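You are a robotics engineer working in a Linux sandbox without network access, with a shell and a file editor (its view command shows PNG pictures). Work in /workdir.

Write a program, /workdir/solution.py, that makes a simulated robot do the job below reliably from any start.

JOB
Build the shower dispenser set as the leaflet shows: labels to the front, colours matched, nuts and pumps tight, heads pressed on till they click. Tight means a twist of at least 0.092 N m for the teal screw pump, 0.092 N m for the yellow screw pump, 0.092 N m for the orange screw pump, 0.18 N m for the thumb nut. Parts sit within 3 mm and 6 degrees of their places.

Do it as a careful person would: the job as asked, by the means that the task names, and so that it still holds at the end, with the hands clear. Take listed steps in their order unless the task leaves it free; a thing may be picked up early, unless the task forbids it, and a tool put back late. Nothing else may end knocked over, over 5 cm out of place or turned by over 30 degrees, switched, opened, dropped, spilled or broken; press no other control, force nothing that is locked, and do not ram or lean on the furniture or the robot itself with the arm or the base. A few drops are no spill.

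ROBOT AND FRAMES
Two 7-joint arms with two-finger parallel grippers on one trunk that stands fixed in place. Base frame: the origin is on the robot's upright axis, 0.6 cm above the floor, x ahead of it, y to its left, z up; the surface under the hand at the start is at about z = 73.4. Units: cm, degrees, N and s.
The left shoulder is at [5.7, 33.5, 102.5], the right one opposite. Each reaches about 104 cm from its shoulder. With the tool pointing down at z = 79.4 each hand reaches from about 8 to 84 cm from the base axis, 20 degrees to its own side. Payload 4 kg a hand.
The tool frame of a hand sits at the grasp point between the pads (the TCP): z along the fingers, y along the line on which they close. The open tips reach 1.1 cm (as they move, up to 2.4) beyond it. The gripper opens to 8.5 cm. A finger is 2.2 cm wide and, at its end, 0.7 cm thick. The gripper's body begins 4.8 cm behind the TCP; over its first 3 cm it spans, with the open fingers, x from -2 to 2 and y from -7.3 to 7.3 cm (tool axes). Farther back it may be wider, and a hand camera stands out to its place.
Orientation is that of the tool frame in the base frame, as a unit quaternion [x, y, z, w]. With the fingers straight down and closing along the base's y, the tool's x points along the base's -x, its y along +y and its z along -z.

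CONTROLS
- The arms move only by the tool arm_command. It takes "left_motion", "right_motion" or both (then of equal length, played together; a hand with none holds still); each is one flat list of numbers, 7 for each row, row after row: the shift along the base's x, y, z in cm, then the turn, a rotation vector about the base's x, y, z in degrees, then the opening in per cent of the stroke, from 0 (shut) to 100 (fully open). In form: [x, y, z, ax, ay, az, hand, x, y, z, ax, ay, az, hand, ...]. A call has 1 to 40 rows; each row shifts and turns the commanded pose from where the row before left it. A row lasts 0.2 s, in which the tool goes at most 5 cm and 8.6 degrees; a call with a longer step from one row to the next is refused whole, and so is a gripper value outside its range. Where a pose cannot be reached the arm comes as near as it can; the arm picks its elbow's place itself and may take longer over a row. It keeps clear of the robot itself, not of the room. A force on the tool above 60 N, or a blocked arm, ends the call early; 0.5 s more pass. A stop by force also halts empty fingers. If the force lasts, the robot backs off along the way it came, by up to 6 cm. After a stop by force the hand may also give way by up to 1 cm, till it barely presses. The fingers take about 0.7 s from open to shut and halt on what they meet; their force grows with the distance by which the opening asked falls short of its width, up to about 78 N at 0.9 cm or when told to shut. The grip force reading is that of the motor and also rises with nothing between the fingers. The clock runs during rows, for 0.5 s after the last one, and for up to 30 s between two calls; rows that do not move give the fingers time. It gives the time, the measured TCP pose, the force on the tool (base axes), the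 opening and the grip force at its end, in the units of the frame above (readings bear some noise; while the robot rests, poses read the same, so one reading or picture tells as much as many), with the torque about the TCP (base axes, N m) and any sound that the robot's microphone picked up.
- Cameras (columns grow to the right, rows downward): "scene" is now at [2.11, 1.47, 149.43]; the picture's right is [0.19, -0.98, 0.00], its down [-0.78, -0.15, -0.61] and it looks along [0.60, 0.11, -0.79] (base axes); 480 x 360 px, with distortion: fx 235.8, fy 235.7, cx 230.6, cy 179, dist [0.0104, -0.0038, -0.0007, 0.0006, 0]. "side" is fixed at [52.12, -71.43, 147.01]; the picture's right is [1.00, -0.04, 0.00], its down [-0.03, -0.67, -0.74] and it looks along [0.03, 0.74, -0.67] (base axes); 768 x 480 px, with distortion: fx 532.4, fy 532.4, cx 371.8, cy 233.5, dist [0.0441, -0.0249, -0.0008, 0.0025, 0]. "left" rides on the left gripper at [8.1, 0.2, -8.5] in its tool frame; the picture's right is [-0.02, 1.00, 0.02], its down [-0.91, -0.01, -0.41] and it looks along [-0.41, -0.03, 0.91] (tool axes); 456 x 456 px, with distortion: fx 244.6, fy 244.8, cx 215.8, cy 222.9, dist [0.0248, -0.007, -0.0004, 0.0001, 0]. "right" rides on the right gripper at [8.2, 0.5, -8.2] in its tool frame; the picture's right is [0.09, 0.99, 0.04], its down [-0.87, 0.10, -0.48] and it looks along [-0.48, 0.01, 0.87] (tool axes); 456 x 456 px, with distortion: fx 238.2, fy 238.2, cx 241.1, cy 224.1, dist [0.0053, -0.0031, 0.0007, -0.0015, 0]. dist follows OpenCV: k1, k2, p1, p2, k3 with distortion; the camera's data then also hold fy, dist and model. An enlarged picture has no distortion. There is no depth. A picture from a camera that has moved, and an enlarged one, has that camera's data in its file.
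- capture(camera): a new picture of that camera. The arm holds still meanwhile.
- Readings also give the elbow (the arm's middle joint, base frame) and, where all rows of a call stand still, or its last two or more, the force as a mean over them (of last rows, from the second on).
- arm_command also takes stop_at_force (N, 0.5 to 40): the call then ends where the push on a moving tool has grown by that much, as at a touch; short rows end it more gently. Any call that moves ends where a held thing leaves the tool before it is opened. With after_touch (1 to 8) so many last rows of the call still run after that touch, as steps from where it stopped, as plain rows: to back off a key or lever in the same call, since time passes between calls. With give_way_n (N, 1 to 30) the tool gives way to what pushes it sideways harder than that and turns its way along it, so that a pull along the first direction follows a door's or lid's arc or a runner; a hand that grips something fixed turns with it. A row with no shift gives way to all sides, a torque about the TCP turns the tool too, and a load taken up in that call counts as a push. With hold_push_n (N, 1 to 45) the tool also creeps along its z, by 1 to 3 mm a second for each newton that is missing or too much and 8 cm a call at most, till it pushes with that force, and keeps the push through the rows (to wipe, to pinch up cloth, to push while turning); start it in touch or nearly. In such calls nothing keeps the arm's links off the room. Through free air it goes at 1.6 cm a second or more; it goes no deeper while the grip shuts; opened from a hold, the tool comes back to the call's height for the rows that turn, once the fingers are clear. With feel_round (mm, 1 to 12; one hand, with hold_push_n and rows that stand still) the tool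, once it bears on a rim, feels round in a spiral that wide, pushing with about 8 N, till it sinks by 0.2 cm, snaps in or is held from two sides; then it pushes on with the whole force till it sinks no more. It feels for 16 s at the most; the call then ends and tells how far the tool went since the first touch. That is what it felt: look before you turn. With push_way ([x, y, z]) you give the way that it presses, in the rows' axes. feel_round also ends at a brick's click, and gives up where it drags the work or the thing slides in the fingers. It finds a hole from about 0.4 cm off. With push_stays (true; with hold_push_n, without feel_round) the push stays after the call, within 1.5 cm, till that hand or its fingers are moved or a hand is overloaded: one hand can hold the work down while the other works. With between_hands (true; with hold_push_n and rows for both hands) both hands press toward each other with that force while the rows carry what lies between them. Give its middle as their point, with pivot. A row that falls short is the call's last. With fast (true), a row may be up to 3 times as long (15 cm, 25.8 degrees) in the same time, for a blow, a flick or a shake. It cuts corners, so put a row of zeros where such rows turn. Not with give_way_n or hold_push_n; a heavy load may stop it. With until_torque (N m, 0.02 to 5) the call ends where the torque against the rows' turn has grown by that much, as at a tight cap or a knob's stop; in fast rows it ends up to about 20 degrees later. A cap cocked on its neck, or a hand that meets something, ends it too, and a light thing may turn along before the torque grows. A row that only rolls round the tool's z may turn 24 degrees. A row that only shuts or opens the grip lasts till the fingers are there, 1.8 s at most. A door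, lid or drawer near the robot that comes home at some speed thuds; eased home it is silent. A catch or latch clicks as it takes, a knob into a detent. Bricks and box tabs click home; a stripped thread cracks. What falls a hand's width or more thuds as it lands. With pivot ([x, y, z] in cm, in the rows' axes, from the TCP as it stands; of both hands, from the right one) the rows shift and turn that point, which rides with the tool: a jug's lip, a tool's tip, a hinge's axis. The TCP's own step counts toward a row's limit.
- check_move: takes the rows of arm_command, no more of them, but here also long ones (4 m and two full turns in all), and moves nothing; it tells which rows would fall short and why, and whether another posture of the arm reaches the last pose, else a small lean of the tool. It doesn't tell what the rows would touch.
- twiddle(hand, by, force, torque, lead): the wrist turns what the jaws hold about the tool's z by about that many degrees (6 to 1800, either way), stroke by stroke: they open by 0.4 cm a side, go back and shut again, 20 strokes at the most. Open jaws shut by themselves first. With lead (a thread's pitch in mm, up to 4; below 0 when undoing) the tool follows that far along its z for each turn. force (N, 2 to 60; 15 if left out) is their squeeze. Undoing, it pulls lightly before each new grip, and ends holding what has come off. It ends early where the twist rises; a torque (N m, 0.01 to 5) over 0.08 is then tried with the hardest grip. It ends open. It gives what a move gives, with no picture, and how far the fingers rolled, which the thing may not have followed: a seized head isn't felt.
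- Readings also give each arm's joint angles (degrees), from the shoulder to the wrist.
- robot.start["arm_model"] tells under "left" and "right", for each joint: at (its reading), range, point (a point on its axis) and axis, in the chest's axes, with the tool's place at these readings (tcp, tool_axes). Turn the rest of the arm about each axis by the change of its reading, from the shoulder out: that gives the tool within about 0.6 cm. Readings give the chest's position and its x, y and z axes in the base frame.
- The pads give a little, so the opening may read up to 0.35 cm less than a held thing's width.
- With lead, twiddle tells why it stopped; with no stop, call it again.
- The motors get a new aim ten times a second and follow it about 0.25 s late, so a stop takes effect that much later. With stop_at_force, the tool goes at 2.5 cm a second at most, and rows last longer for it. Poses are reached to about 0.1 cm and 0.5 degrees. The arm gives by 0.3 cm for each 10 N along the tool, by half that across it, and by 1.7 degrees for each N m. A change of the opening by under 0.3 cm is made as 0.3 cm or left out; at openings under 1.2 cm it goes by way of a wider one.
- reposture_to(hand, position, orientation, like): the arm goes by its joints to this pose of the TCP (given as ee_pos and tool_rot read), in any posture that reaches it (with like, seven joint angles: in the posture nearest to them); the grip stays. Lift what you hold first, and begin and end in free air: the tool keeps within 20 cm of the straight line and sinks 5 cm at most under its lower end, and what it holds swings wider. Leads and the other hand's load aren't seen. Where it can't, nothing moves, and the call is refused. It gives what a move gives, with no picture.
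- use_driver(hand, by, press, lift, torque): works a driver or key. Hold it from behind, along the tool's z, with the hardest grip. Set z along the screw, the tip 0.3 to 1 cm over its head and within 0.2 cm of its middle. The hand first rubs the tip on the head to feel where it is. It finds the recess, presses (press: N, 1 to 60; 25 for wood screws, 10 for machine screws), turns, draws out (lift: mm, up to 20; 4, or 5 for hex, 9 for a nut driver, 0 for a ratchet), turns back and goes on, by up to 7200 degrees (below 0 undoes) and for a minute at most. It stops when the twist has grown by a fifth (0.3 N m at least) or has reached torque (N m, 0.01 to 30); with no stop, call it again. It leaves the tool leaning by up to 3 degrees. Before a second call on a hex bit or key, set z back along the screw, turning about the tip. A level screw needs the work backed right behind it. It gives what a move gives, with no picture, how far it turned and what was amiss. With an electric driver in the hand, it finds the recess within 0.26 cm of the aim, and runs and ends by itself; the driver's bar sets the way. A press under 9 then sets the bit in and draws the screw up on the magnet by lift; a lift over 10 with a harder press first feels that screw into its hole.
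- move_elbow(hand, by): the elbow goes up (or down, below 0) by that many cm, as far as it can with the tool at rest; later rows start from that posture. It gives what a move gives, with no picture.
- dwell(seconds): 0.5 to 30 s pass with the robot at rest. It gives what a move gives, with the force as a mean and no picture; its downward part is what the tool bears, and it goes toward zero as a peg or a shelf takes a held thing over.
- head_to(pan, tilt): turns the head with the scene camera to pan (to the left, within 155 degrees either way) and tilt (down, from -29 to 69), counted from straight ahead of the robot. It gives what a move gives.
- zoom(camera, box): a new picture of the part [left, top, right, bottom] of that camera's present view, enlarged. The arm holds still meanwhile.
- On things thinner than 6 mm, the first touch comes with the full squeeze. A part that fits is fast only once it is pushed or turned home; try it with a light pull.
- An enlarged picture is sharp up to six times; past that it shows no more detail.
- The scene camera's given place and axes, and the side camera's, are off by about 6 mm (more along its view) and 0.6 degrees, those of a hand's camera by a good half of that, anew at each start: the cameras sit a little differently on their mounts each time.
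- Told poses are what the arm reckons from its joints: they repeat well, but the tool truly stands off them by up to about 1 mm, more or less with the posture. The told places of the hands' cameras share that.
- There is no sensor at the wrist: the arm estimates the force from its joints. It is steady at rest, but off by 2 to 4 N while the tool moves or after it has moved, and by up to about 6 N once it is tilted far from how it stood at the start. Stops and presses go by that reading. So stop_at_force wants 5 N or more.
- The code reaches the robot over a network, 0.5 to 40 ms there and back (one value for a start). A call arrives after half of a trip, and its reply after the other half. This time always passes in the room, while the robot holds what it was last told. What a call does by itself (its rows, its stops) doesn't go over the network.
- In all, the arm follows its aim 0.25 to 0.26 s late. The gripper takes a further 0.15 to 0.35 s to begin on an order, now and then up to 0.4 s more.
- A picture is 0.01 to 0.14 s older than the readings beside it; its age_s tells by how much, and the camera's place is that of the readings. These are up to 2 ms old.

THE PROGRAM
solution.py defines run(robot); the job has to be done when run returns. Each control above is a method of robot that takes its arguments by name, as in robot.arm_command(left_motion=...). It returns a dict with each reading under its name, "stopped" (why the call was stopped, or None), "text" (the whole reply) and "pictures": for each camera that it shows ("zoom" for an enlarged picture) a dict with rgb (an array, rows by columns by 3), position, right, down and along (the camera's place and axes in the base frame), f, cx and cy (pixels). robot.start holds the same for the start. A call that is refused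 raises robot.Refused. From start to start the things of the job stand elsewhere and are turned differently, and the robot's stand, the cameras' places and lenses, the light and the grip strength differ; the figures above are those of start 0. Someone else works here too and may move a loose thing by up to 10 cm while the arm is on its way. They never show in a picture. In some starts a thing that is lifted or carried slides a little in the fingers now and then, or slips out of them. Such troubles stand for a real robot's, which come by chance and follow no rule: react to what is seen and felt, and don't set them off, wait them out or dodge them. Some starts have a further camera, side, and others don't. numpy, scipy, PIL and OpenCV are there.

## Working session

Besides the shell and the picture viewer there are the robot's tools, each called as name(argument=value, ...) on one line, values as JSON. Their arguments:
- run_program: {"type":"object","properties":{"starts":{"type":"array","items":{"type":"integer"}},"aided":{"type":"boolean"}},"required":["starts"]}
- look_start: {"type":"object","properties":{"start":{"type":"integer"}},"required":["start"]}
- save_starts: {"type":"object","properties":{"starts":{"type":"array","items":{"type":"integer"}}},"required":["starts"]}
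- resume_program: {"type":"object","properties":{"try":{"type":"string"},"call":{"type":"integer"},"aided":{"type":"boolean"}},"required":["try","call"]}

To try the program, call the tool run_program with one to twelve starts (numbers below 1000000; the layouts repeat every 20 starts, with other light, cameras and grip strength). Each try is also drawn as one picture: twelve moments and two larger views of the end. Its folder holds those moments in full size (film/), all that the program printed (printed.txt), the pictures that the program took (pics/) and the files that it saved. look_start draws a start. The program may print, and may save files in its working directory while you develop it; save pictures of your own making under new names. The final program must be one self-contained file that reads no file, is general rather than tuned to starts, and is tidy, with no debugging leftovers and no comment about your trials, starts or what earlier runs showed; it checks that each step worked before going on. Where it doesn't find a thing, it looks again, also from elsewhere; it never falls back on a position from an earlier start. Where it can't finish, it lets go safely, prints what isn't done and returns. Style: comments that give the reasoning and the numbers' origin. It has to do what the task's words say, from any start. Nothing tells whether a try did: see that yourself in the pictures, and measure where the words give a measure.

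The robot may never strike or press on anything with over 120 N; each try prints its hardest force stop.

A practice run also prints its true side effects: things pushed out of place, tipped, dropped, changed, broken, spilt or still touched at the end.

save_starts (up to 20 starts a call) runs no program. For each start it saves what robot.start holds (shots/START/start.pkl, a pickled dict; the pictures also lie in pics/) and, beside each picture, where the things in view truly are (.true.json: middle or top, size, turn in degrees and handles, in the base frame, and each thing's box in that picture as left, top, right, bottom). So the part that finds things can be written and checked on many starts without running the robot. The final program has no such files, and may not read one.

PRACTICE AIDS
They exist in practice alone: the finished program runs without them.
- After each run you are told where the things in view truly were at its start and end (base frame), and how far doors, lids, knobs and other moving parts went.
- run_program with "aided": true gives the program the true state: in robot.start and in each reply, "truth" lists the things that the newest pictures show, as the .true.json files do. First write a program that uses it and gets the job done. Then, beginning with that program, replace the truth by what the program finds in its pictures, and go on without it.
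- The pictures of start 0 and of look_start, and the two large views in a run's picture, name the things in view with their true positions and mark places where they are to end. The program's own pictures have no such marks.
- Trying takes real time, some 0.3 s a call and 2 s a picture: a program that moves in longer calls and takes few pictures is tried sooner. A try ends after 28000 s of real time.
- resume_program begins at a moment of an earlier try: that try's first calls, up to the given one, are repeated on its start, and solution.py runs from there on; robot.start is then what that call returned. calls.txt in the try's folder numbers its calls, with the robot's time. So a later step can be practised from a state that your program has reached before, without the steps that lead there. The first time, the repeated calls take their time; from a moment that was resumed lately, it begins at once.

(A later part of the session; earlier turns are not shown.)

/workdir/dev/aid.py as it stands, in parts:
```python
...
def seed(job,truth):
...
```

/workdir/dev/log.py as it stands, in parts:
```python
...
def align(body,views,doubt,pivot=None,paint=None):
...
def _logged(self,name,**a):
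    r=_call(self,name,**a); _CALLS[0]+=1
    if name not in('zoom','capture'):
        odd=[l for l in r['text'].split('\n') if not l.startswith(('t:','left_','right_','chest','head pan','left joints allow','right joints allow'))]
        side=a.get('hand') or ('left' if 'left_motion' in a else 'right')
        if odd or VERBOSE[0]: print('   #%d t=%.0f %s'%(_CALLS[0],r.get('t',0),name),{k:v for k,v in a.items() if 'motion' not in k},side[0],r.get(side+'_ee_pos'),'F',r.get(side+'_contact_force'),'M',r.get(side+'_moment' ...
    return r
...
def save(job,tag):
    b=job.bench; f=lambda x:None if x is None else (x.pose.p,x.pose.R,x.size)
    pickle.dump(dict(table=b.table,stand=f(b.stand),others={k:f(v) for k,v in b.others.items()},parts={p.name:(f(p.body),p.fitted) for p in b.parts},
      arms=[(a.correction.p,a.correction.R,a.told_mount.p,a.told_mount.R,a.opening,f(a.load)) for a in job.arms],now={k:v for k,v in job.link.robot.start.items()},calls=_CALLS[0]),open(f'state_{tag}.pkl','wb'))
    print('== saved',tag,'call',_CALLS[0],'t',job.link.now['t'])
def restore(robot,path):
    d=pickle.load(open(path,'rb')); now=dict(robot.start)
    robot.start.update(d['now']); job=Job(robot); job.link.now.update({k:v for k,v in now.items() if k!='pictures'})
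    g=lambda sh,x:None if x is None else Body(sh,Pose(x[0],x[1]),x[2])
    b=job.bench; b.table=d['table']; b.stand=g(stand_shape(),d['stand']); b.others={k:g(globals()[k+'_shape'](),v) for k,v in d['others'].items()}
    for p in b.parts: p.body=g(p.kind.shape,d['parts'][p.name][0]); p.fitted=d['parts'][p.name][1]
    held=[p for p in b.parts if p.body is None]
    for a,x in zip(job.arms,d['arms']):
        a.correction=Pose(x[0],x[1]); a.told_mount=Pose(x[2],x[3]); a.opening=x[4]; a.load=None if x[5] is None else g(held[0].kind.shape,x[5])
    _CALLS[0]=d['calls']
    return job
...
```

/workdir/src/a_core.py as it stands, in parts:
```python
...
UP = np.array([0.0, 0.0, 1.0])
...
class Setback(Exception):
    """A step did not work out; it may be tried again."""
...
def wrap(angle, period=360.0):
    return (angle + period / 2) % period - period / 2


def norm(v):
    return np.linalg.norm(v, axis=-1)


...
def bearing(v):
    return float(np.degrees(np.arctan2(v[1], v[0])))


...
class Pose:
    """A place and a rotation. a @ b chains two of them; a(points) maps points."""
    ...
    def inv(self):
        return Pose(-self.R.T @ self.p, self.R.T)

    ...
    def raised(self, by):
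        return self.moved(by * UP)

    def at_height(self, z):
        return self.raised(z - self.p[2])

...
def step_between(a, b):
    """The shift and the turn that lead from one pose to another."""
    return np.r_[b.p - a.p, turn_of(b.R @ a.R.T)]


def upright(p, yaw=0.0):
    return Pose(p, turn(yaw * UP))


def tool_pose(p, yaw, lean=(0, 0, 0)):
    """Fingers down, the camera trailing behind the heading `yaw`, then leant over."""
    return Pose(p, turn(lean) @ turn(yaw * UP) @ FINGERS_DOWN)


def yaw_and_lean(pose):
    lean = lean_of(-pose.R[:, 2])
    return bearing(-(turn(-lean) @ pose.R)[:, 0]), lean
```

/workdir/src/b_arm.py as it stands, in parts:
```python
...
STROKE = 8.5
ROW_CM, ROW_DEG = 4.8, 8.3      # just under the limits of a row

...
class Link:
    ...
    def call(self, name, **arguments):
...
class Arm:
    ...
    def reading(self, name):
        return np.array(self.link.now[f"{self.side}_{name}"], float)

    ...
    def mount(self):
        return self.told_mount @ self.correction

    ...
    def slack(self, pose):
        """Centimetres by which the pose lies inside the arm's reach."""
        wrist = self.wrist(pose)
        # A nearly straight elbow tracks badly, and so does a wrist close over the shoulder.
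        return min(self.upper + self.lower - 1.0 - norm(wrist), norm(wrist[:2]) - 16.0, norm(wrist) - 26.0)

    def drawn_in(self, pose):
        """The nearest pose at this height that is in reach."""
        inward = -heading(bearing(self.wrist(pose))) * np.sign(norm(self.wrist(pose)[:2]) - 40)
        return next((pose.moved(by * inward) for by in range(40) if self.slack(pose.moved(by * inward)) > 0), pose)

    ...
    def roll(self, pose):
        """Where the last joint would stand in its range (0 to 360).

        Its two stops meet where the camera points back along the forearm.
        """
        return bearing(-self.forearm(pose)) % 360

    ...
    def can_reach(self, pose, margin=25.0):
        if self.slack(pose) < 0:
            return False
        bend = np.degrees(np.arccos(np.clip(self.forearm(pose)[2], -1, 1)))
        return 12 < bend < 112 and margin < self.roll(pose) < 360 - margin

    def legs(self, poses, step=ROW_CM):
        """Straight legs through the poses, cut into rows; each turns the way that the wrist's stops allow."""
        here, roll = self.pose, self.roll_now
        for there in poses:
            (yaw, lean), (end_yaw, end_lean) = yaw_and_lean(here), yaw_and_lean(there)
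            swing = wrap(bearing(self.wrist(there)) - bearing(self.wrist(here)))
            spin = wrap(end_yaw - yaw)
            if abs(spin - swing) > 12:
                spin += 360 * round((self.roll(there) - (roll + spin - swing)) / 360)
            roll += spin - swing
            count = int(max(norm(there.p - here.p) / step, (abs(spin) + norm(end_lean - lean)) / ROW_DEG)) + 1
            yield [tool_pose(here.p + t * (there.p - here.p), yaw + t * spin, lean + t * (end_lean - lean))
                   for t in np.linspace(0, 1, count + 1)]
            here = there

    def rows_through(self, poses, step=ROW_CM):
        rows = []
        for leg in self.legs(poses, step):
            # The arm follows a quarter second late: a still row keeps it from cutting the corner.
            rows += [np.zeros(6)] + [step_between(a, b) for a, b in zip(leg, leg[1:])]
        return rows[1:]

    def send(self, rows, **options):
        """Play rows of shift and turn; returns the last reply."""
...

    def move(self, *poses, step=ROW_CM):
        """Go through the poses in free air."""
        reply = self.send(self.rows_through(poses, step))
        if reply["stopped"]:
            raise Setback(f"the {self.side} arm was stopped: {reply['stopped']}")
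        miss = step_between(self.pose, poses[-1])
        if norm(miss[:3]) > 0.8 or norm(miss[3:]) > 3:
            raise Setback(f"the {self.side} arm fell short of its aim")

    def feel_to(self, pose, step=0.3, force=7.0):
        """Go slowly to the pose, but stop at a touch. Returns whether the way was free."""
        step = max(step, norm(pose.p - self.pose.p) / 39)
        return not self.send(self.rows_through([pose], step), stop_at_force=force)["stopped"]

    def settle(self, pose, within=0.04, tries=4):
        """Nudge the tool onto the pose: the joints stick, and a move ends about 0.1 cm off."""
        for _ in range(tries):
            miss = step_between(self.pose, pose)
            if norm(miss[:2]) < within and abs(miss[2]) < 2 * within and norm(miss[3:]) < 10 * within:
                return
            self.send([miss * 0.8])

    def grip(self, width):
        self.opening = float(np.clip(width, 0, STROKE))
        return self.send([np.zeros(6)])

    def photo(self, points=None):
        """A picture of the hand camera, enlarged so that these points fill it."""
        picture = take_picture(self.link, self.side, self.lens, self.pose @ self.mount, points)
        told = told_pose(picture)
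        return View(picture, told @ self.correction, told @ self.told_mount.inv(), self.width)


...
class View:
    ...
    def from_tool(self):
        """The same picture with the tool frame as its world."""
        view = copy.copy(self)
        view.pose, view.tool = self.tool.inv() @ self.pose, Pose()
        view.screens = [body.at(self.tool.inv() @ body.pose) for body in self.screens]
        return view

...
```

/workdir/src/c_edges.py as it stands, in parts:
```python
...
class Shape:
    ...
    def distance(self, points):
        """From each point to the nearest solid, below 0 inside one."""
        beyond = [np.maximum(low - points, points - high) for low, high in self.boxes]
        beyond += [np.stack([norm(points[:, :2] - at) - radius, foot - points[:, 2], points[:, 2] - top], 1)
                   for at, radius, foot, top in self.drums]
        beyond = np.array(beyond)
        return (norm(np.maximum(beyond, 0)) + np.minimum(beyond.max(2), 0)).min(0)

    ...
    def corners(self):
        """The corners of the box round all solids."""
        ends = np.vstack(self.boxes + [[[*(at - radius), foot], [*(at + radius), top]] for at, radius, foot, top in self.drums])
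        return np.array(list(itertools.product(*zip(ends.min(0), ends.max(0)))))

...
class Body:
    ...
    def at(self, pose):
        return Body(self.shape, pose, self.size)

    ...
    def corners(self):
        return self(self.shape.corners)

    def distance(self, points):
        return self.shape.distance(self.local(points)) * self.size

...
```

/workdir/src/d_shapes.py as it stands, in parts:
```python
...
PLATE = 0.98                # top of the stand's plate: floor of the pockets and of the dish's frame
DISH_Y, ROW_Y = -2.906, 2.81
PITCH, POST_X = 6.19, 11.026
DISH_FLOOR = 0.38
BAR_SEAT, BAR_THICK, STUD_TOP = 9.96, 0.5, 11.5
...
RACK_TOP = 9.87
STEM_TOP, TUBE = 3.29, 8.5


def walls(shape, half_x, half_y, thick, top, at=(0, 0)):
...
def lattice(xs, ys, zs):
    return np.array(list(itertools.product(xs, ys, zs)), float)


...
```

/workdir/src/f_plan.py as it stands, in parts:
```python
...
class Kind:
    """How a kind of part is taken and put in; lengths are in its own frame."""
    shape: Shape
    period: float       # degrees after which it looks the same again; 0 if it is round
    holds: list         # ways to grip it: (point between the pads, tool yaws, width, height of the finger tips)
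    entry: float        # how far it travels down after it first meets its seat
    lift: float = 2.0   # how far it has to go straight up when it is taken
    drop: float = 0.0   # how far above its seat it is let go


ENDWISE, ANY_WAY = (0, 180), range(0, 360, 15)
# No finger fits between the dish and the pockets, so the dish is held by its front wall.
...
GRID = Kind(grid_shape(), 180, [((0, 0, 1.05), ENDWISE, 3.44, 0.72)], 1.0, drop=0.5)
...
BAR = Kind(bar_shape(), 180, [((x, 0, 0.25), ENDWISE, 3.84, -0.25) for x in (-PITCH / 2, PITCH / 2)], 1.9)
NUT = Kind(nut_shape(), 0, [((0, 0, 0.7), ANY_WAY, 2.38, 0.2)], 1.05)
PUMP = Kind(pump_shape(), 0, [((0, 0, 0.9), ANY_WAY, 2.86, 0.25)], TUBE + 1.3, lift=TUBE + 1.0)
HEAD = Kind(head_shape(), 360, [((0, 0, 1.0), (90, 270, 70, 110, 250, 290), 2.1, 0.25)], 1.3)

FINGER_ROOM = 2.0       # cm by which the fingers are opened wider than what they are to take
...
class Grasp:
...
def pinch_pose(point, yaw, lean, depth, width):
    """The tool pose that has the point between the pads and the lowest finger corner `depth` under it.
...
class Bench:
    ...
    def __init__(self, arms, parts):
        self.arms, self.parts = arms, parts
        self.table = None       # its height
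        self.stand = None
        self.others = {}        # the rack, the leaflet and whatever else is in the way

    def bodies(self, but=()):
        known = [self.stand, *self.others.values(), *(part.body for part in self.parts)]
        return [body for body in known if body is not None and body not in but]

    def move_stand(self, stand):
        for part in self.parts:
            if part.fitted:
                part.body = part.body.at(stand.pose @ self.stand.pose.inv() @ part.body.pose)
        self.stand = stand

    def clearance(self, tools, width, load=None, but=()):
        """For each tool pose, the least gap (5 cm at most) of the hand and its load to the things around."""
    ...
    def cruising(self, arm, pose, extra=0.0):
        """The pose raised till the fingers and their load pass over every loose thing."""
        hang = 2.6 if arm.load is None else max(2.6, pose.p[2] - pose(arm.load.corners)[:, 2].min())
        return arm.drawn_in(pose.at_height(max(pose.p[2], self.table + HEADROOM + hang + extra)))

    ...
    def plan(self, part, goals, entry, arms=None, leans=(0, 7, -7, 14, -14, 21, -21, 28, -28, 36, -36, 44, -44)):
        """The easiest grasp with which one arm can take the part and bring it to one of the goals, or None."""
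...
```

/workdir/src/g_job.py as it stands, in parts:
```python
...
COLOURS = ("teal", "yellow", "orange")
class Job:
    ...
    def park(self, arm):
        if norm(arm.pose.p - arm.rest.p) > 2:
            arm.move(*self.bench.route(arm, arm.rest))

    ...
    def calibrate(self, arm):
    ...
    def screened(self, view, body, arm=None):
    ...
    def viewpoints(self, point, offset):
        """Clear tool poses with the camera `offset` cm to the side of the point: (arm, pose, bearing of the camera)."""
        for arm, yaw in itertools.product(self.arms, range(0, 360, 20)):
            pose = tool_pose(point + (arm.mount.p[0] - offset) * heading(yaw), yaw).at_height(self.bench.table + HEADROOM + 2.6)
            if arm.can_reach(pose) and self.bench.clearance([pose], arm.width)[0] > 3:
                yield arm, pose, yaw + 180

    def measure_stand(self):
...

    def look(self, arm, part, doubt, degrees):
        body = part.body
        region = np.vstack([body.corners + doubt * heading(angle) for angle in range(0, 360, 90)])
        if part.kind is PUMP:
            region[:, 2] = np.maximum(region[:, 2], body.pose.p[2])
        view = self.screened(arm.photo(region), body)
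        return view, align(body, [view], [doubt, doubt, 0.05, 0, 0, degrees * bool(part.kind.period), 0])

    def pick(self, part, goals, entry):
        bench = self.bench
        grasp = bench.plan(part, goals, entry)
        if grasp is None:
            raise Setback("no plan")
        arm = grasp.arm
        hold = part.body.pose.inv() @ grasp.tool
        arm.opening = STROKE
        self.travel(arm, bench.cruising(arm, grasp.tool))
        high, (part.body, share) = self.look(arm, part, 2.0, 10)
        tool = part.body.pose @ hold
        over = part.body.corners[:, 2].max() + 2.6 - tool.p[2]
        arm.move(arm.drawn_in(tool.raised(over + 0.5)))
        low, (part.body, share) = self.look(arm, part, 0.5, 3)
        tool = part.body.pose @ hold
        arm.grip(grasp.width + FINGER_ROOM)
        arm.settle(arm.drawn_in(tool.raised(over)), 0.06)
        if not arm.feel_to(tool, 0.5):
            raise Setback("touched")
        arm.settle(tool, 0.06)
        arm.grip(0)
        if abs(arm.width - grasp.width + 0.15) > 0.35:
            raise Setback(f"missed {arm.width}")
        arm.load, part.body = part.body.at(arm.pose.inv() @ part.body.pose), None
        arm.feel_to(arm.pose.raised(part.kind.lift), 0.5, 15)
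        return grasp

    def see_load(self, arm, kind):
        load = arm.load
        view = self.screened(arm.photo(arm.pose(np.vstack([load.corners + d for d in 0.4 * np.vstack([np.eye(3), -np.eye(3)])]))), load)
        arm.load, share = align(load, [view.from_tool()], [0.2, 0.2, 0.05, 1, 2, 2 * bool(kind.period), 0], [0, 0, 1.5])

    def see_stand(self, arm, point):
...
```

resume_program(try="014_start14", call=273, aided=true)

```text
start 14: the program ran to its end; ended at 626 s after 17 calls; force stops 0; side effects: none; picture: runs/015_start14/film.png
truly, at the start (base frame, cm): dispenser stand middle [46.8, 5.0, 80.2], turned -99.0 degrees; shampoo refill flask middle [69.8, 32.5, 79.9], turned 161.0 degrees; conditioner refill flask middle [60.2, 24.6, 79.9], turned 87.0 degrees; shower gel refill flask middle [59.5, 0.8, 79.9], turned -45.0 degrees; lock bar middle [48.8, 32.8, 75.7], turned -73.0 degrees; drip dish middle [36.1, 20.6, 74.8], turned -94.0 degrees; bamboo drip grid middle [28.3, -5.2, 74.8], turned 66.0 degrees; thumb nut middle [27.6, -22.1, 74.7], turned -98.0 degrees; thumb nut middle [35.3, -21.2, 74.7], turned -124.0 degrees; teal screw pump middle [55.9, -33.1, 81.8], turned 4.0 degrees; yellow screw pump middle [55.1, -20.0, 81.8], turned -100.0 degrees; orange screw pump middle [55.5, -26.6, 81.8], turned -137.0 degrees; teal pump head middle [34.6, -27.1, 75.1], turned -141.0 degrees; yellow pump head middle [43.8, -20.9, 75.1], turned -84.0 degrees; orange pump head middle [44.4, -13.9, 75.1], turned -88.0 degrees; pump rack middle [55.5, -26.6, 79.4], turned -87.0 degrees
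truly, at the end (base frame, cm): dispenser stand middle [46.8, 5.0, 80.2], turned -99.0 degrees; shampoo refill flask middle [50.8, 11.0, 80.9], turned -99.0 degrees; conditioner refill flask middle [49.8, 4.5, 80.9], turned -99.0 degrees; shower gel refill flask middle [48.7, -2.0, 80.9], turned -99.0 degrees; lock bar middle [49.8, 4.6, 84.9], turned -99.0 degrees; drip dish middle [43.7, 5.5, 75.9], turned 81.0 degrees; bamboo drip grid middle [43.8, 5.4, 76.3], turned 80.0 degrees; thumb nut middle [47.9, -7.0, 85.8], turned 25.0 degrees; thumb nut middle [35.3, -21.2, 74.7], turned -124.0 degrees; teal screw pump middle [55.9, -33.1, 81.8], turned 4.0 degrees; yellow screw pump middle [55.1, -20.0, 81.8], turned -100.0 degrees; orange screw pump middle [48.7, -2.0, 82.5], turned -65.0 degrees; teal pump head middle [34.6, -27.1, 75.1], turned -141.0 degrees; yellow pump head middle [43.8, -20.9, 75.1], turned -84.0 degrees; orange pump head middle [47.5, -1.8, 88.8], turned -99.0 degrees; leaflet middle [77.5, -7.4, 88.0], turned -93.0 degrees
   #274 t=611 arm_command {'hold_push_n': 10} l [48.67, -2.02, 91.11] F [-1.7, -0.1, 9.3] M [-0.01, -0.18, 0.22] w 2.24 35.7 
[([48.7, -2.0, 82.5], -66.0, 0), ([47.6, -1.8, 89.4], -100.0, 0)] {'stopped': None, 't': 610.6}
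   #276 t=613 arm_command {'hold_push_n': 16} l [48.75, -2.04, 90.96] F [-3.2, 1.7, 16.0] M [0.02, -0.23, 0.23] w 2.24 35.6 
[([48.8, -2.0, 82.5], -66.0, 0), ([47.6, -1.8, 89.3], -100.0, 0)] {'stopped': None, 't': 612.7}
   #278 t=615 arm_command {'hold_push_n': 22} l [48.77, -2.06, 90.85] F [-3.4, 3.1, 21.7] M [0.06, -0.19, 0.26] w 2.24 35.6 
[([48.8, -2.0, 82.5], -65.0, 0), ([47.7, -1.9, 89.1], -99.0, 1)] {'stopped': None, 't': 614.9}
   #280 t=617 arm_command {'hold_push_n': 28} l [48.77, -2.06, 90.48] F [-4.4, 4.4, 27.2] M [0.1, -0.18, 0.2] w 2.24 35.9 heard: snap
[([48.8, -2.0, 82.5], -65.0, 0), ([47.7, -1.9, 88.8], -99.0, 0)] {'stopped': None, 't': 617.1, 'heard': 'snap'}
   #282 t=619 arm_command {'hold_push_n': 34} l [48.79, -2.06, 90.47] F [-6.3, 6.2, 35.0] M [0.17, -0.12, 0.19] w 2.24 35.1 
[([48.8, -2.0, 82.5], -65.0, 1), ([47.7, -1.9, 88.8], -99.0, 1)] {'stopped': None, 't': 619.2}
   #284 t=621 arm_command {'hold_push_n': 40} l [48.81, -2.07, 90.47] F [-7.5, 7.4, 39.7] M [0.18, -0.08, 0.19] w 2.24 36.2 
[([48.8, -2.0, 82.5], -65.0, 1), ([47.7, -1.9, 88.8], -99.0, 1)] {'stopped': None, 't': 621.4}
   #286 t=624 arm_command {} l [48.85, -2.05, 90.52] F [-2.4, 0.2, 0.2] M [-0.1, -0.4, 0.0] w 2.89 0.1 
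   #287 t=624 arm_command {'stop_at_force': 15} l [48.65, -2.02, 89.12] F [0.2, 2.2, 1.9] M [-0.2, -0.03, 0.01] w 2.91 0.7 stopped in row 3 (left hand): the force on the tool changed by as much as was asked; the commanded pose now lies on the row's line, as far along as the tool got
       end dispenser stand [46.8, 5.0, 80.2] -99.0 0 [74.1, 86.3]
       end shower gel refill flask [48.7, -2.0, 80.9] -99.0 0 [75.1, 86.7]
       end orange screw pump [48.7, -2.0, 82.5] -65.0 0 [76.2, 88.8]
       end orange pump head [47.5, -1.8, 88.8] -99.0 1 [87.8, 89.8]
   #289 t=626 arm_command {} l [58.4, -0.01, 88.95] F [-1.0, 0.0, -0.9] M [-0.02, -0.22, 0.11] w 8.53 0.0 
       end2 dispenser stand [46.8, 5.0, 80.2] -99.0 0 [74.1, 86.3]
       end2 shower gel refill flask [48.7, -2.0, 80.9] -99.0 0 [75.2, 86.7]
       end2 orange screw pump [48.7, -2.0, 82.5] -65.0 0 [76.2, 88.8]
       end2 orange pump head [47.5, -1.8, 88.8] -99.0 1 [87.8, 89.8]
41.44574213027954
```

```bash
cd /workdir && python - <<'E'
p='/workdir/src/b_arm.py'; s=open(p).read()
a=s.index('    def move(self'); b=s.index('    def feel_to')
s=s[:a]+'''    def move(self, *poses, step=ROW_CM):
        """Go through the poses in free air."""
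        for way in (poses, poses[-1:]):
            reply = self.send(self.rows_through(way, step))
            if reply["stopped"]:
                raise Setback(f"the {self.side} arm was stopped: {reply['stopped']}")
            miss = step_between(self.pose, poses[-1])
            if norm(miss[:3]) < 0.5 and norm(miss[3:]) < 2:
                return
            if norm(miss[:3]) > 4:
                break
        raise Setback(f"the {self.side} arm fell short of its aim")

'''+s[b:]
s=s.replace('''            count = int(max(norm(there.p - here.p) / step, (abs(spin) + norm(end_lean - lean)) / ROW_DEG)) + 1
''','''            count = int(max(norm(there.p - here.p) / step, (abs(spin) + norm(end_lean - lean)) / ROW_DEG)) + 1
''')
s=s.replace("ROW_CM, ROW_DEG = 4.8, 8.3","ROW_CM, ROW_DEG, ROLL_DEG = 4.8, 8.3, 22.0")
s=s.replace('''    def grip(self''','''    def swivel(self, axis, angle, rise=0.0, **options):
        """Turn about the upright line through a point, rising meanwhile. Returns the angle turned."""
        start = self.pose
        yaw, lean = yaw_and_lean(start)
        count = int(abs(angle) / (ROLL_DEG if norm(lean) < 1 else ROW_DEG)) + 1
        path = [start.turned(t * angle * UP, axis).raised(t * rise) for t in np.linspace(0, 1, count + 1)]
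        self.send([step_between(a, b) for a, b in zip(path, path[1:])], **options)
        return angle / 2 + wrap(yaw_and_lean(self.pose)[0] - yaw - angle / 2)

    def grip(self''')
open(p,'w').write(s)

p='/workdir/src/d_shapes.py'; s=open(p).read()
s=s.replace("STEM_TOP, TUBE = 3.29, 8.5\n","STEM_TOP, TUBE = 3.29, 8.5\nPUMP_SEAT, HEAD_SEAT = 10.53, 12.92\n")
open(p,'w').write(s)
p='/workdir/src/f_plan.py'; s=open(p).read()
s=s.replace("2.1, 0.25)], 1.3)","2.1, 0.25)], 0.9)")
s=s.replace('''    drop: float = 0.0   # how far above its seat it is let go
''','''    drop: float = 0.0   # how far above its seat it is let go
    lead: float = 0.0   # of its thread, which begins `drop` above the seat
    tight: float = 0.0  # the twist that the job asks for, N m
''')
s=s.replace("2.38, 0.2)], 1.05)","2.38, 0.2)], 1.05, drop=0.6, lead=0.1, tight=0.18)")
s=s.replace("lift=TUBE + 1.0)","lift=TUBE + 1.0,\n            drop=0.75, lead=0.3, tight=0.092)")
s+='''
    def free_places(self, part):
        """Poses at which the part could be set down within both arms' reach, the roomiest first."""
        body, found = part.body, []
        low, high = body.shape.corners.min(0), body.shape.corners.max(0)
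        base = body.size * lattice(np.linspace(low[0], high[0], 9), np.linspace(low[1], high[1], 3), [0.5])
        for x, y in itertools.product(range(24, 76, 3), range(-36, 37, 3)):
            reach = min(arm.slack(tool_pose((x, y, self.table + 20), 0)) for arm in self.arms)
            for yaw in range(0, part.kind.period, 45) or [0] if reach > -3 else ():
                pose = upright((x, y, self.table), yaw)
                if all(cv2.pointPolygonTest(self.top, corner[:2].tolist(), True) > 1 for corner in body.at(pose).corners):
                    found.append((pose, min(reach, 6) / 3))
        if not found:
            return []
        points = np.vstack([pose(base) for pose, _ in found])
        gaps = np.min([other.distance(points) for other in self.bodies([body])], 0).reshape(len(found), -1).min(1)
        merit = np.minimum(gaps, 6) + [reach for _, reach in found]
        return [found[k][0] for k in np.argsort(-merit, kind="stable") if gaps[k] > 1.5]

    def plan_relay(self, part, goals):
        """A grasp that takes the part to a free place, from which it can then go to a goal; or None."""
        options = []
        for place in self.free_places(part)[:40]:
            first = self.plan(part, [place], 1.0)
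            if first:
                body, part.body = part.body, part.body.at(place)
                second, part.body = self.plan(part, goals, part.kind.entry), body
                if second:
                    first.cost += second.cost
                    options.append(first)
            if len(options) == 6:
                break
        return min(options, key=lambda option: option.cost, default=None)

    def plan_screwing(self, part, at_hand):
        """The grasp at the start of a stroke round the part's axis, and the stroke's angle."""
        body, (point, _, width, tips) = part.body, part.kind.holds[0]
        axis, width, options = body.pose.p + body.size * point[2] * UP, body.size * width, []
        for lean, arm in itertools.product((0, -4, -8, -12, -17, -23), self.arms):
            behind = bearing(axis - arm.shoulder)
            tools = [pinch_pose(axis, behind + roll, lean, body.size * (point[2] - tips), width) for roll in range(310, 49, -10)]
            good = (self.clearance(tools, width + 1.0, but=[body]) > 0.1) & [arm.can_reach(t.raised(2)) for t in tools]
            for is_good, run in itertools.groupby(zip(good, tools), key=lambda pair: pair[0]):
                run = [tool for _, tool in run]
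                if is_good and len(run) > 4:
                    cost = bool(lean) + abs(lean) / 10 + 30 / len(run) + 0.5 * (arm is not at_hand)
                    options.append((Grasp(arm, run[0], width, cost + max(0, 1 - arm.slack(run[0]))), 10 * (len(run) - 1)))
        if not options:
            raise Setback("neither arm has room to turn it")
        return min(options, key=lambda option: option[0].cost)
'''
s=s.replace('''        self.stand = None
''','''        self.top = None         # an outline within which there surely is table
        self.stand = None
''')
open(p,'w').write(s)

p='/workdir/src/g_job.py'; s=open(p).read()
a=s.index('    def look(self')
s=s[:a]+'''    def look(self, arm, part, doubt, degrees):
        body = part.body
        region = around(body, doubt)
        if part.kind is PUMP:
            region[:, 2] = np.maximum(region[:, 2], body.pose.p[2])
        view = self.screened(arm.photo(region), body)
        return view, align(body, [view], [doubt, doubt, 0.3 * (part.kind is BAR), 0, 0, degrees * bool(part.kind.period), 0])

    def pick(self, part, grasp):
        bench, arm = self.bench, grasp.arm
        hold = part.body.pose.inv() @ grasp.tool
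        arm.opening = STROKE
        self.travel(arm, bench.cruising(arm, grasp.tool))
        high, (part.body, share) = self.look(arm, part, 2.0, 10)
        if share < 0.4:
            raise Setback("not seen high")
        tool = part.body.pose @ hold
        over = part.body.corners[:, 2].max() + 2.6 - tool.p[2]
        arm.move(arm.drawn_in(tool.raised(over + 0.5)))
        low, (part.body, share) = self.look(arm, part, 0.5, 3)
        if share < 0.4:
            raise Setback("not seen low")
        tool = part.body.pose @ hold
        arm.grip(grasp.width + FINGER_ROOM)
        arm.settle(arm.drawn_in(tool.raised(over)), 0.1)
        if not arm.feel_to(tool, 0.5):
            raise Setback("touched")
        arm.settle(tool, 0.06)
        arm.grip(0)
        if abs(arm.width - grasp.width) > 0.25:
            raise Setback(f"missed {arm.width}")
        arm.load, part.body = part.body.at(arm.pose.inv() @ part.body.pose), None
        if not arm.feel_to(arm.pose.raised(part.kind.lift), 0.5, 15):
            raise Setback("it did not come up")

    def see_load(self, arm, kind):
        load = arm.load
        view = self.screened(arm.photo(arm.pose(around(load, 0.8))), load).from_tool()
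        still, share = align(load, [view], [0.2, 0.2, 0.05, 1, 2, 2 * bool(kind.period), 0], [0, 0, 1.5])
        slid, slid_share = align(load, [view], [1.2, 0.1, 1.2, 1, 20, 2 * bool(kind.period), 0], [0, 0, 1.5])
        arm.load = slid if slid_share > share + 0.08 else still

    def see_stand(self, arm):
        stand = self.bench.stand
        view = self.screened(arm.photo(), stand, arm)
        stand, share = align(stand, [view], [0.3, 0.3, 0, 0, 0, 0, 0])
        if share < 0.35:
            raise Setback("stand not seen")
        self.bench.move_stand(stand)

    def seat_pose(self, seat):
        stand = self.bench.stand
        return Pose(stand(seat.p), stand.pose.R @ seat.R)

    def let_go(self, arm, part, by=0.9):
        part.body, arm.load = arm.load.at(arm.pose @ arm.load.pose), None
        arm.grip(max(arm.width + by, 1.3))

    def withdraw(self, arm, body):
        arm.feel_to(arm.drawn_in(arm.pose.at_height(body.corners[:, 2].max() + 3.5)), 0.5, 15)

    def set_down(self, arm, part, place):
        aim = lambda: place @ arm.load.pose.inv()
        self.travel(arm, aim().raised(2.5))
        self.see_load(arm, part.kind)
        arm.move(aim().raised(1.0), step=1)
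        arm.feel_to(aim().raised(0.05), 0.15, 6)
        self.let_go(arm, part, 1.5)
        self.withdraw(arm, part.body)

    def fetch(self, part, seats):
        bench, goals = self.bench, [self.seat_pose(seat) for seat in seats]
        grasp = bench.plan(part, goals, part.kind.entry)
        if part.kind is not PUMP and (grasp is None or grasp.cost > 4):
            relay = bench.plan_relay(part, goals)
            if relay and (grasp is None or relay.cost + 3 < grasp.cost):
                print("relay", relay.arm.side, relay.cost, relay.goal.p, grasp and grasp.cost)
                self.pick(part, relay)
                self.set_down(relay.arm, part, relay.goal)
                grasp = bench.plan(part, goals, part.kind.entry)
        if grasp is None:
            raise Setback("no plan")
        print("plan", part.name, grasp.arm.side, "cost %.1f w %.1f" % (grasp.cost, grasp.width), "lean %.0f" % norm(yaw_and_lean(grasp.tool)[1]))
        self.pick(part, grasp)
        return grasp.arm, seats[goals.index(grasp.goal)]

    def install(self, part, place):
        kind = part.kind
        arm, seat = self.fetch(part, [upright(place, yaw) for yaw in range(0, 360, kind.period or 30)])
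        size = arm.load.size
        aim = lambda: self.seat_pose(seat) @ arm.load.pose.inv()
        self.travel(arm, aim().raised(size * kind.entry + 1.5))
        self.see_load(arm, kind)
        self.see_stand(arm)
        arm.move(aim().raised(size * kind.entry + 0.4), step=1)
        arm.settle(aim().raised(size * kind.entry + 0.4))
        if kind is PUMP:
            arm.feel_to(aim().raised(2.5), 0.5)
            arm.settle(aim().raised(2.5))
        if kind is HEAD:
            self.press_on(arm, aim())
        else:
            free = arm.feel_to(aim().raised(size * kind.drop + (-0.3 if kind.lead else 0.03)), 0.12, 6)
            print(part.name, free, step_between(aim(), arm.pose), arm.reading("contact_force"))
        self.let_go(arm, part, 0.5 if kind is GRID else 0.9)
        part.fitted = True
        if kind.lead:
            part.body = part.body.at(self.seat_pose(seat).raised(size * kind.drop))
            arm = self.screw(part, arm, self.seat_pose(seat))
        self.withdraw(arm, part.body)
        self.check(arm, part, seat)

    def press_on(self, arm, aim):
        arm.feel_to(aim, 0.1, 5)
        print("head touches", step_between(aim, arm.pose))
        start, sent, clicked = arm.pose.p, np.zeros(3), False
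        while not clicked and arm.reading("contact_force")[2] < 44 and sent[2] > -6:
            shift = np.r_[aim.p[:2] - arm.pose.p[:2], -0.4]
            reply = arm.send([np.r_[shift, 0, 0, 0] / 2] * 2)
            sent, clicked = sent + shift, "snap" in reply.get("heard", "")
        print("head", clicked, step_between(aim, arm.pose), arm.reading("contact_force"))
        arm.send([np.r_[arm.pose.p - start - sent, 0, 0, 0] / 5] * 5)
        print("eased", step_between(aim, arm.pose), arm.reading("contact_force"))

    def screw(self, part, at_hand, home):
        kind, size = part.kind, part.body.size
        grasp, stroke = self.bench.plan_screwing(part, at_hand)
        arm, tool = grasp.arm, grasp.tool
        print("screw", arm.side, stroke, yaw_and_lean(tool))
        if arm is at_hand and norm(yaw_and_lean(tool)[1]) + norm(yaw_and_lean(arm.pose)[1]) < 3:
            arm.move(tool)
        else:
            self.withdraw(at_hand, part.body)
            arm.opening = grasp.width + 1.2
            self.travel(arm, arm.drawn_in(tool.at_height(part.body.corners[:, 2].max() + 3)))
            arm.feel_to(tool)
        travel, turned, idle = size * kind.drop, 0.0, []
        sunk = lambda angle: min(travel, size * kind.lead * angle / 360)
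        while turned < 360 * (kind.drop / kind.lead + 3):
            arm.settle(tool.raised(-sunk(turned)), 0.06, 2)
            idle.append(arm.reading("moment")[2])
            arm.grip(grasp.width - 0.35)
            axis = home.p if norm(yaw_and_lean(tool)[1]) > 1 else arm.pose.p
            went = -arm.swivel(axis, -stroke, sunk(turned) - sunk(turned + stroke), until_torque=0.3)
            turned += went
            print("   stroke %.0f turned %.0f" % (went, turned), "M %.2f idle %.2f" % (arm.reading("moment")[2], idle[-1]), arm.reading("contact_force"), arm.pose.p - tool.p, arm.width, arm.reading("gripper_force"))
            tight = False
            if went < stroke - 5 or arm.reading("moment")[2] - np.mean(idle) > 0.2 or turned > 360 * kind.drop / kind.lead:
                if went > stroke - 30:
                    arm.grip(grasp.width + 0.8)
                    went -= arm.swivel(axis, 30)
                    idle.append(arm.reading("moment")[2])
                arm.grip(0)
                twists = []
                while len(twists) < 15 and not tight:
                    went -= arm.swivel(axis, -2)
                    twists.append(arm.reading("moment")[2] - np.mean(idle))
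                    tight = twists[-1] > kind.tight + 0.3 or sum(twists[-6:]) / 6 > kind.tight + 0.1
                print("   twists", np.array(twists))
            arm.grip(grasp.width + 0.8)
            if tight:
                part.body = part.body.at(home)
                return arm
            arm.swivel(axis, went)
        raise Setback("it does not get tight")

    def check(self, arm, part, seat):
        bench = self.bench
        part.body = part.body.at(self.seat_pose(seat))
        arm.opening = STROKE
        arm.move(bench.cruising(arm, arm.pose))
        eye, wide, close = arm.pose(arm.mount.p), [], []
        second = max((pose for offset in (10, 2) for other, pose, _ in self.viewpoints(part.body.pose.p, offset) if other is arm),
                     key=lambda pose: min(norm(pose(arm.mount.p) - eye), 12) - abs(arm.roll(pose) - arm.roll_now) / 100, default=None)
        for pose in (None, second):
            if pose:
                self.travel(arm, pose)
            wide.append(self.screened(arm.photo(around(bench.stand, 0.5)), bench.stand))
            close.append(self.screened(arm.photo(around(part.body, 1.0)), part.body))
        body, share = align(part.body, close, [0.4, 0.4, 0.6, 3, 3, 4 * bool(part.kind.period), 0])
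        stand, share = align(bench.stand, wide, [0.5, 0.5, 0, 0, 0, 3, 0])
        bench.move_stand(stand)
        print("check", part.name, step_between(self.seat_pose(seat), body.pose))

    def steps(self):
        yield "drip dish", (0, DISH_Y, PLATE)
        yield "bamboo grid", (0, DISH_Y, PLATE + DISH_FLOOR)
        row = list(zip(COLOURS, (-PITCH, 0, PITCH)))
        yield from ((f"{colour} flask", (x, ROW_Y, PLATE)) for colour, x in row)
        yield "lock bar", (0, ROW_Y, BAR_SEAT)
        yield "first thumb nut", (-POST_X, ROW_Y, BAR_SEAT + BAR_THICK)
        yield "second thumb nut", (POST_X, ROW_Y, BAR_SEAT + BAR_THICK)
        yield from ((f"{colour} pump", (x, ROW_Y, PUMP_SEAT)) for colour, x in row)
        yield from ((f"{colour} head", (x, ROW_Y, HEAD_SEAT)) for colour, x in row)


def around(body, margin):
    return np.vstack([body.corners + margin * way for way in np.vstack([np.eye(3), -np.eye(3)])])
'''
open(p,'w').write(s)
p='/workdir/dev/aid.py'; s=open(p).read()
s+="""    job.bench.top=cv2.convexHull(np.vstack([b.corners for b in job.bench.bodies()])[:,:2].astype(np.float32))
"""
open(p,'w').write(s)
p='/workdir/dev/log.py'; s=open(p).read()
s=s.replace("dict(table=b.table,","dict(top=b.top,table=b.table,").replace("b.table=d['table'];","b.table=d['table']; b.top=d.get('top');")
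s=s.replace("' | '.join(odd))","' | '.join(odd).replace(\"the force on the tool changed by as much as was asked; the commanded pose now lies on the row's line, as far along as the tool got\",'force'))")
s+='''def quiet():
    import sys
    sys.stdout=open('log.txt','w',buffering=1)
def say(*a):
    import sys
    print(*a); print(*a,file=sys.__stderr__)
'''
open(p,'w').write(s)
E
cat > dev/x1.py <<'E'
def run(robot):
    t0=time.time(); quiet()
    job=Job(robot); P=job.parts; truth=list(robot.start['truth'])
    job.link.call('head_to',pan=10,tilt=56)
    for a in job.arms:
        a.move(a.pose.at_height(104),a.rest); job.calibrate(a)
    truth+=job.link.call('capture',camera='scene')['truth']
    seed(job,truth)
    job.measure_stand(); save(job,'stand')
    try:
        for name,place in job.steps():
            job.install(P[name],place); save(job,name.replace(' ','_'))
        for a in job.arms: job.park(a)
    except Setback as e:
        say('SETBACK',name,e)
    say(time.time()-t0)
E
./mk x1
```

```text
(no output)
```

run_program(starts=[14,17,0,3], aided=true)

```text
start 14: the program ran to its end; ended at 923 s after 574 calls; force stops 0; side effects: none; picture: runs/016_start14/film.png
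truly, at the start (base frame, cm): dispenser stand middle [46.8, 5.0, 80.2], turned -99.0 degrees; shampoo refill flask middle [69.8, 32.5, 79.9], turned 161.0 degrees; conditioner refill flask middle [60.2, 24.6, 79.9], turned 87.0 degrees; shower gel refill flask middle [59.5, 0.8, 79.9], turned -45.0 degrees; lock bar middle [48.8, 32.8, 75.7], turned -73.0 degrees; drip dish middle [36.1, 20.6, 74.8], turned -94.0 degrees; bamboo drip grid middle [28.3, -5.2, 74.8], turned 66.0 degrees; thumb nut middle [27.6, -22.1, 74.7], turned -98.0 degrees; thumb nut middle [35.3, -21.2, 74.7], turned -124.0 degrees; teal screw pump middle [55.9, -33.1, 81.8], turned 4.0 degrees; yellow screw pump middle [55.1, -20.0, 81.8], turned -100.0 degrees; orange screw pump middle [55.5, -26.6, 81.8], turned -137.0 degrees; teal pump head middle [34.6, -27.1, 75.1], turned -141.0 degrees; yellow pump head middle [43.8, -20.9, 75.1], turned -84.0 degrees; orange pump head middle [44.4, -13.9, 75.1], turned -88.0 degrees; pump rack middle [55.5, -26.6, 79.4], turned -87.0 degrees
truly, at the end (base frame, cm): dispenser stand middle [46.9, 5.0, 80.2], turned -99.0 degrees; shampoo refill flask middle [50.8, 11.1, 80.9], turned -100.0 degrees; conditioner refill flask middle [49.8, 4.5, 80.9], turned -100.0 degrees; shower gel refill flask middle [48.8, -1.9, 80.9], turned -100.0 degrees; lock bar middle [49.7, 4.5, 84.9], turned -99.0 degrees; drip dish middle [43.7, 5.5, 75.9], turned -99.0 degrees; bamboo drip grid middle [43.8, 5.5, 76.3], turned 81.0 degrees; thumb nut middle [51.7, 16.1, 85.8], turned -38.0 degrees; thumb nut middle [47.9, -7.0, 85.8], turned -96.0 degrees; teal screw pump middle [50.8, 11.1, 82.5], turned 175.0 degrees; yellow screw pump middle [49.8, 4.5, 82.5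], turned -67.0 degrees; orange screw pump middle [48.8, -1.9, 82.5], turned 54.0 degrees; teal pump head middle [49.7, 11.2, 88.8], turned -99.0 degrees; yellow pump head middle [48.6, 4.7, 88.8], turned -99.0 degrees; orange pump head middle [47.6, -1.7, 88.8], turned -99.0 degrees
1163.382054567337

start 17: the program ran to its end; ended at 526 s after 379 calls; force stops 0; side effects: none; picture: runs/016_start17/film.png
truly, at the start (base frame, cm): dispenser stand middle [61.5, 3.5, 80.9], turned 179.0 degrees; shampoo refill flask middle [40.4, 30.2, 80.6], turned -17.0 degrees; conditioner refill flask middle [64.5, 26.7, 80.6], turned -116.0 degrees; shower gel refill flask middle [40.9, 40.7, 80.6], turned -147.0 degrees; lock bar middle [51.4, 43.6, 76.4], turned -74.0 degrees; drip dish middle [43.2, -4.2, 75.5], turned 98.0 degrees; bamboo drip grid middle [43.1, 19.3, 75.5], turned 158.0 degrees; thumb nut middle [47.9, -20.9, 75.4], turned -98.0 degrees; thumb nut middle [40.4, -24.3, 75.4], turned -65.0 degrees; teal screw pump middle [68.7, -24.3, 82.5], turned -38.0 degrees; yellow screw pump middle [70.7, -11.3, 82.5], turned 38.0 degrees; orange screw pump middle [69.7, -17.8, 82.5], turned 129.0 degrees; teal pump head middle [56.7, -13.6, 75.8], turned -82.0 degrees; yellow pump head middle [56.6, -28.6, 75.8], turned 78.0 degrees; orange pump head middle [57.8, -21.1, 75.8], turned -28.0 degrees; pump rack middle [69.7, -17.8, 80.0], turned -99.0 degrees
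truly, at the end (base frame, cm): dispenser stand middle [61.6, 3.6, 80.9], turned 179.0 degrees; shampoo refill flask middle [68.2, 0.4, 81.6], turned 179.0 degrees; conditioner refill flask middle [61.5, 0.6, 81.6], turned 179.0 degrees; shower gel refill flask middle [54.9, 0.7, 81.6], turned 179.0 degrees; lock bar middle [61.5, 0.5, 85.6], turned 179.0 degrees; drip dish middle [61.7, 6.7, 76.5], turned -1.0 degrees; bamboo drip grid middle [61.6, 6.6, 76.9], turned 179.0 degrees; thumb nut middle [73.3, 0.4, 86.8], turned 19.0 degrees; thumb nut middle [40.2, -30.5, 75.4], turned -64.0 degrees; teal screw pump middle [68.7, -24.3, 82.5], turned -38.0 degrees; yellow screw pump middle [70.7, -11.3, 82.5], turned 38.0 degrees; orange screw pump middle [69.7, -17.8, 82.5], turned 129.0 degrees; teal pump head middle [56.7, -13.6, 75.8], turned -82.0 degrees; yellow pump head middle [56.6, -28.6, 75.8], turned 78.0 degrees; orange pump head middle [57.8, -21.1, 75.8], turned -28.0 degrees; pump rack middle [69.7, -17.8, 80.0], turned -99.0 degrees
SETBACK second thumb nut not seen low
600.38849401474

start 0: the program ran to its end; ended at 411 s after 284 calls; force stops 0; side effects: none; picture: runs/016_start0/film.png
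truly, at the start (base frame, cm): dispenser stand middle [64.5, 10.3, 79.0], turned 15.0 degrees; shampoo refill flask middle [71.7, 35.6, 78.7], turned 25.0 degrees; conditioner refill flask middle [49.4, 31.1, 78.7], turned -68.0 degrees; shower gel refill flask middle [56.5, 26.3, 78.7], turned -134.0 degrees; lock bar middle [74.1, 23.7, 75.1], turned 166.0 degrees; drip dish middle [53.9, 47.9, 74.1], turned 100.0 degrees; bamboo drip grid middle [54.7, -27.8, 74.1], turned 147.0 degrees; thumb nut middle [51.7, -6.7, 74.0], turned -121.0 degrees; thumb nut middle [62.8, -5.6, 74.0], turned -135.0 degrees; teal screw pump middle [76.0, -8.2, 80.4], turned 136.0 degrees; yellow screw pump middle [75.7, -14.2, 80.4], turned -93.0 degrees; orange screw pump middle [76.3, -2.2, 80.4], turned -114.0 degrees; teal pump head middle [50.1, 0.4, 74.3], turned -147.0 degrees; yellow pump head middle [66.5, 1.9, 74.3], turned -61.0 degrees; orange pump head middle [65.1, -16.3, 74.3], turned 86.0 degrees; lock bar rest middle [73.9, 24.0, 74.1], turned 170.0 degrees
truly, at the end (base frame, cm): dispenser stand middle [64.5, 9.2, 79.0], turned 7.0 degrees; shampoo refill flask middle [58.2, 11.1, 79.6], turned 8.0 degrees; conditioner refill flask middle [64.1, 11.9, 79.6], turned 7.0 degrees; shower gel refill flask middle [70.1, 12.6, 79.6], turned 7.0 degrees; lock bar middle [64.1, 11.9, 83.3], turned -172.0 degrees; drip dish middle [64.9, 6.3, 75.0], turned 7.0 degrees; bamboo drip grid middle [64.8, 6.3, 75.4], turned -172.0 degrees; thumb nut middle [53.5, 10.5, 84.1], turned 51.0 degrees; thumb nut middle [64.8, -10.9, 74.5], turned -124.0 degrees; teal screw pump middle [76.0, -8.2, 80.4], turned 136.0 degrees; yellow screw pump middle [75.7, -14.2, 80.4],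 turned -93.0 degrees; orange screw pump middle [76.3, -2.2, 80.4], turned -114.0 degrees; teal pump head middle [50.1, 0.4, 74.3], turned -147.0 degrees; yellow pump head middle [66.5, 1.9, 74.3], turned -61.0 degrees; orange pump head middle [65.1, -16.3, 74.3], turned 86.0 degrees; pump rack middle [76.0, -8.2, 78.2], turned -93.0 degrees
SETBACK second thumb nut the left arm was stopped: stopped in row 5 (left hand): the held thing left the tool; the commanded pose is now the measured one
473.1461236476898

start 3: the program ran to its end; ended at 989 s after 630 calls; force stops 0; side effects: none; picture: runs/016_start3/film.png
truly, at the start (base frame, cm): dispenser stand middle [57.5, -5.4, 80.5], turned -64.0 degrees; shampoo refill flask middle [59.4, 19.7, 80.2], turned 67.0 degrees; conditioner refill flask middle [65.9, 17.5, 80.2], turned -103.0 degrees; shower gel refill flask middle [64.2, 33.7, 80.2], turned 73.0 degrees; lock bar middle [50.8, 23.1, 76.3], turned -94.0 degrees; drip dish middle [39.9, 15.4, 75.4], turned 112.0 degrees; bamboo drip grid middle [41.2, -8.3, 75.4], turned 71.0 degrees; thumb nut middle [37.9, -29.9, 75.3], turned -43.0 degrees; thumb nut middle [49.8, -23.6, 75.3], turned -108.0 degrees; teal screw pump middle [62.1, -36.9, 82.0], turned -172.0 degrees; yellow screw pump middle [60.4, -42.8, 82.0], turned 95.0 degrees; orange screw pump middle [63.9, -30.9, 82.0], turned -81.0 degrees; teal pump head middle [39.9, -39.7, 75.7], turned -167.0 degrees; yellow pump head middle [49.0, -42.9, 75.7], turned -38.0 degrees; orange pump head middle [44.8, -21.4, 75.7], turned 84.0 degrees; pump rack middle [62.1, -36.9, 79.7], turned -106.0 degrees
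truly, at the end (base frame, cm): dispenser stand middle [57.8, -4.7, 80.5], turned -71.0 degrees; shampoo refill flask middle [58.4, 2.1, 81.2], turned -72.0 degrees; conditioner refill flask middle [60.5, -3.7, 81.2], turned -72.0 degrees; shower gel refill flask middle [62.5, -9.7, 81.2], turned -72.0 degrees; lock bar middle [60.4, -3.7, 85.0], turned 109.0 degrees; drip dish middle [55.0, -5.7, 76.4], turned -71.0 degrees; bamboo drip grid middle [55.0, -5.6, 76.8], turned 109.0 degrees; thumb nut middle [56.8, 6.7, 85.8], turned 171.0 degrees; thumb nut middle [64.1, -14.3, 85.8], turned -140.0 degrees; teal screw pump middle [58.4, 2.1, 82.7], turned 55.0 degrees; yellow screw pump middle [60.5, -3.7, 82.7], turned -64.0 degrees; orange screw pump middle [62.5, -9.7, 82.7], turned 116.0 degrees; teal pump head middle [57.4, 1.7, 88.7], turned -71.0 degrees; yellow pump head middle [53.4, -47.9, 75.7], turned -27.0 degrees; orange pump head middle [44.8, -21.4, 75.7], turned 84.0 degrees; pump rack middle [62.1, -36.9, 79.7], turned -106.0 degrees
SETBACK yellow head not seen low
1335.8237481117249
```

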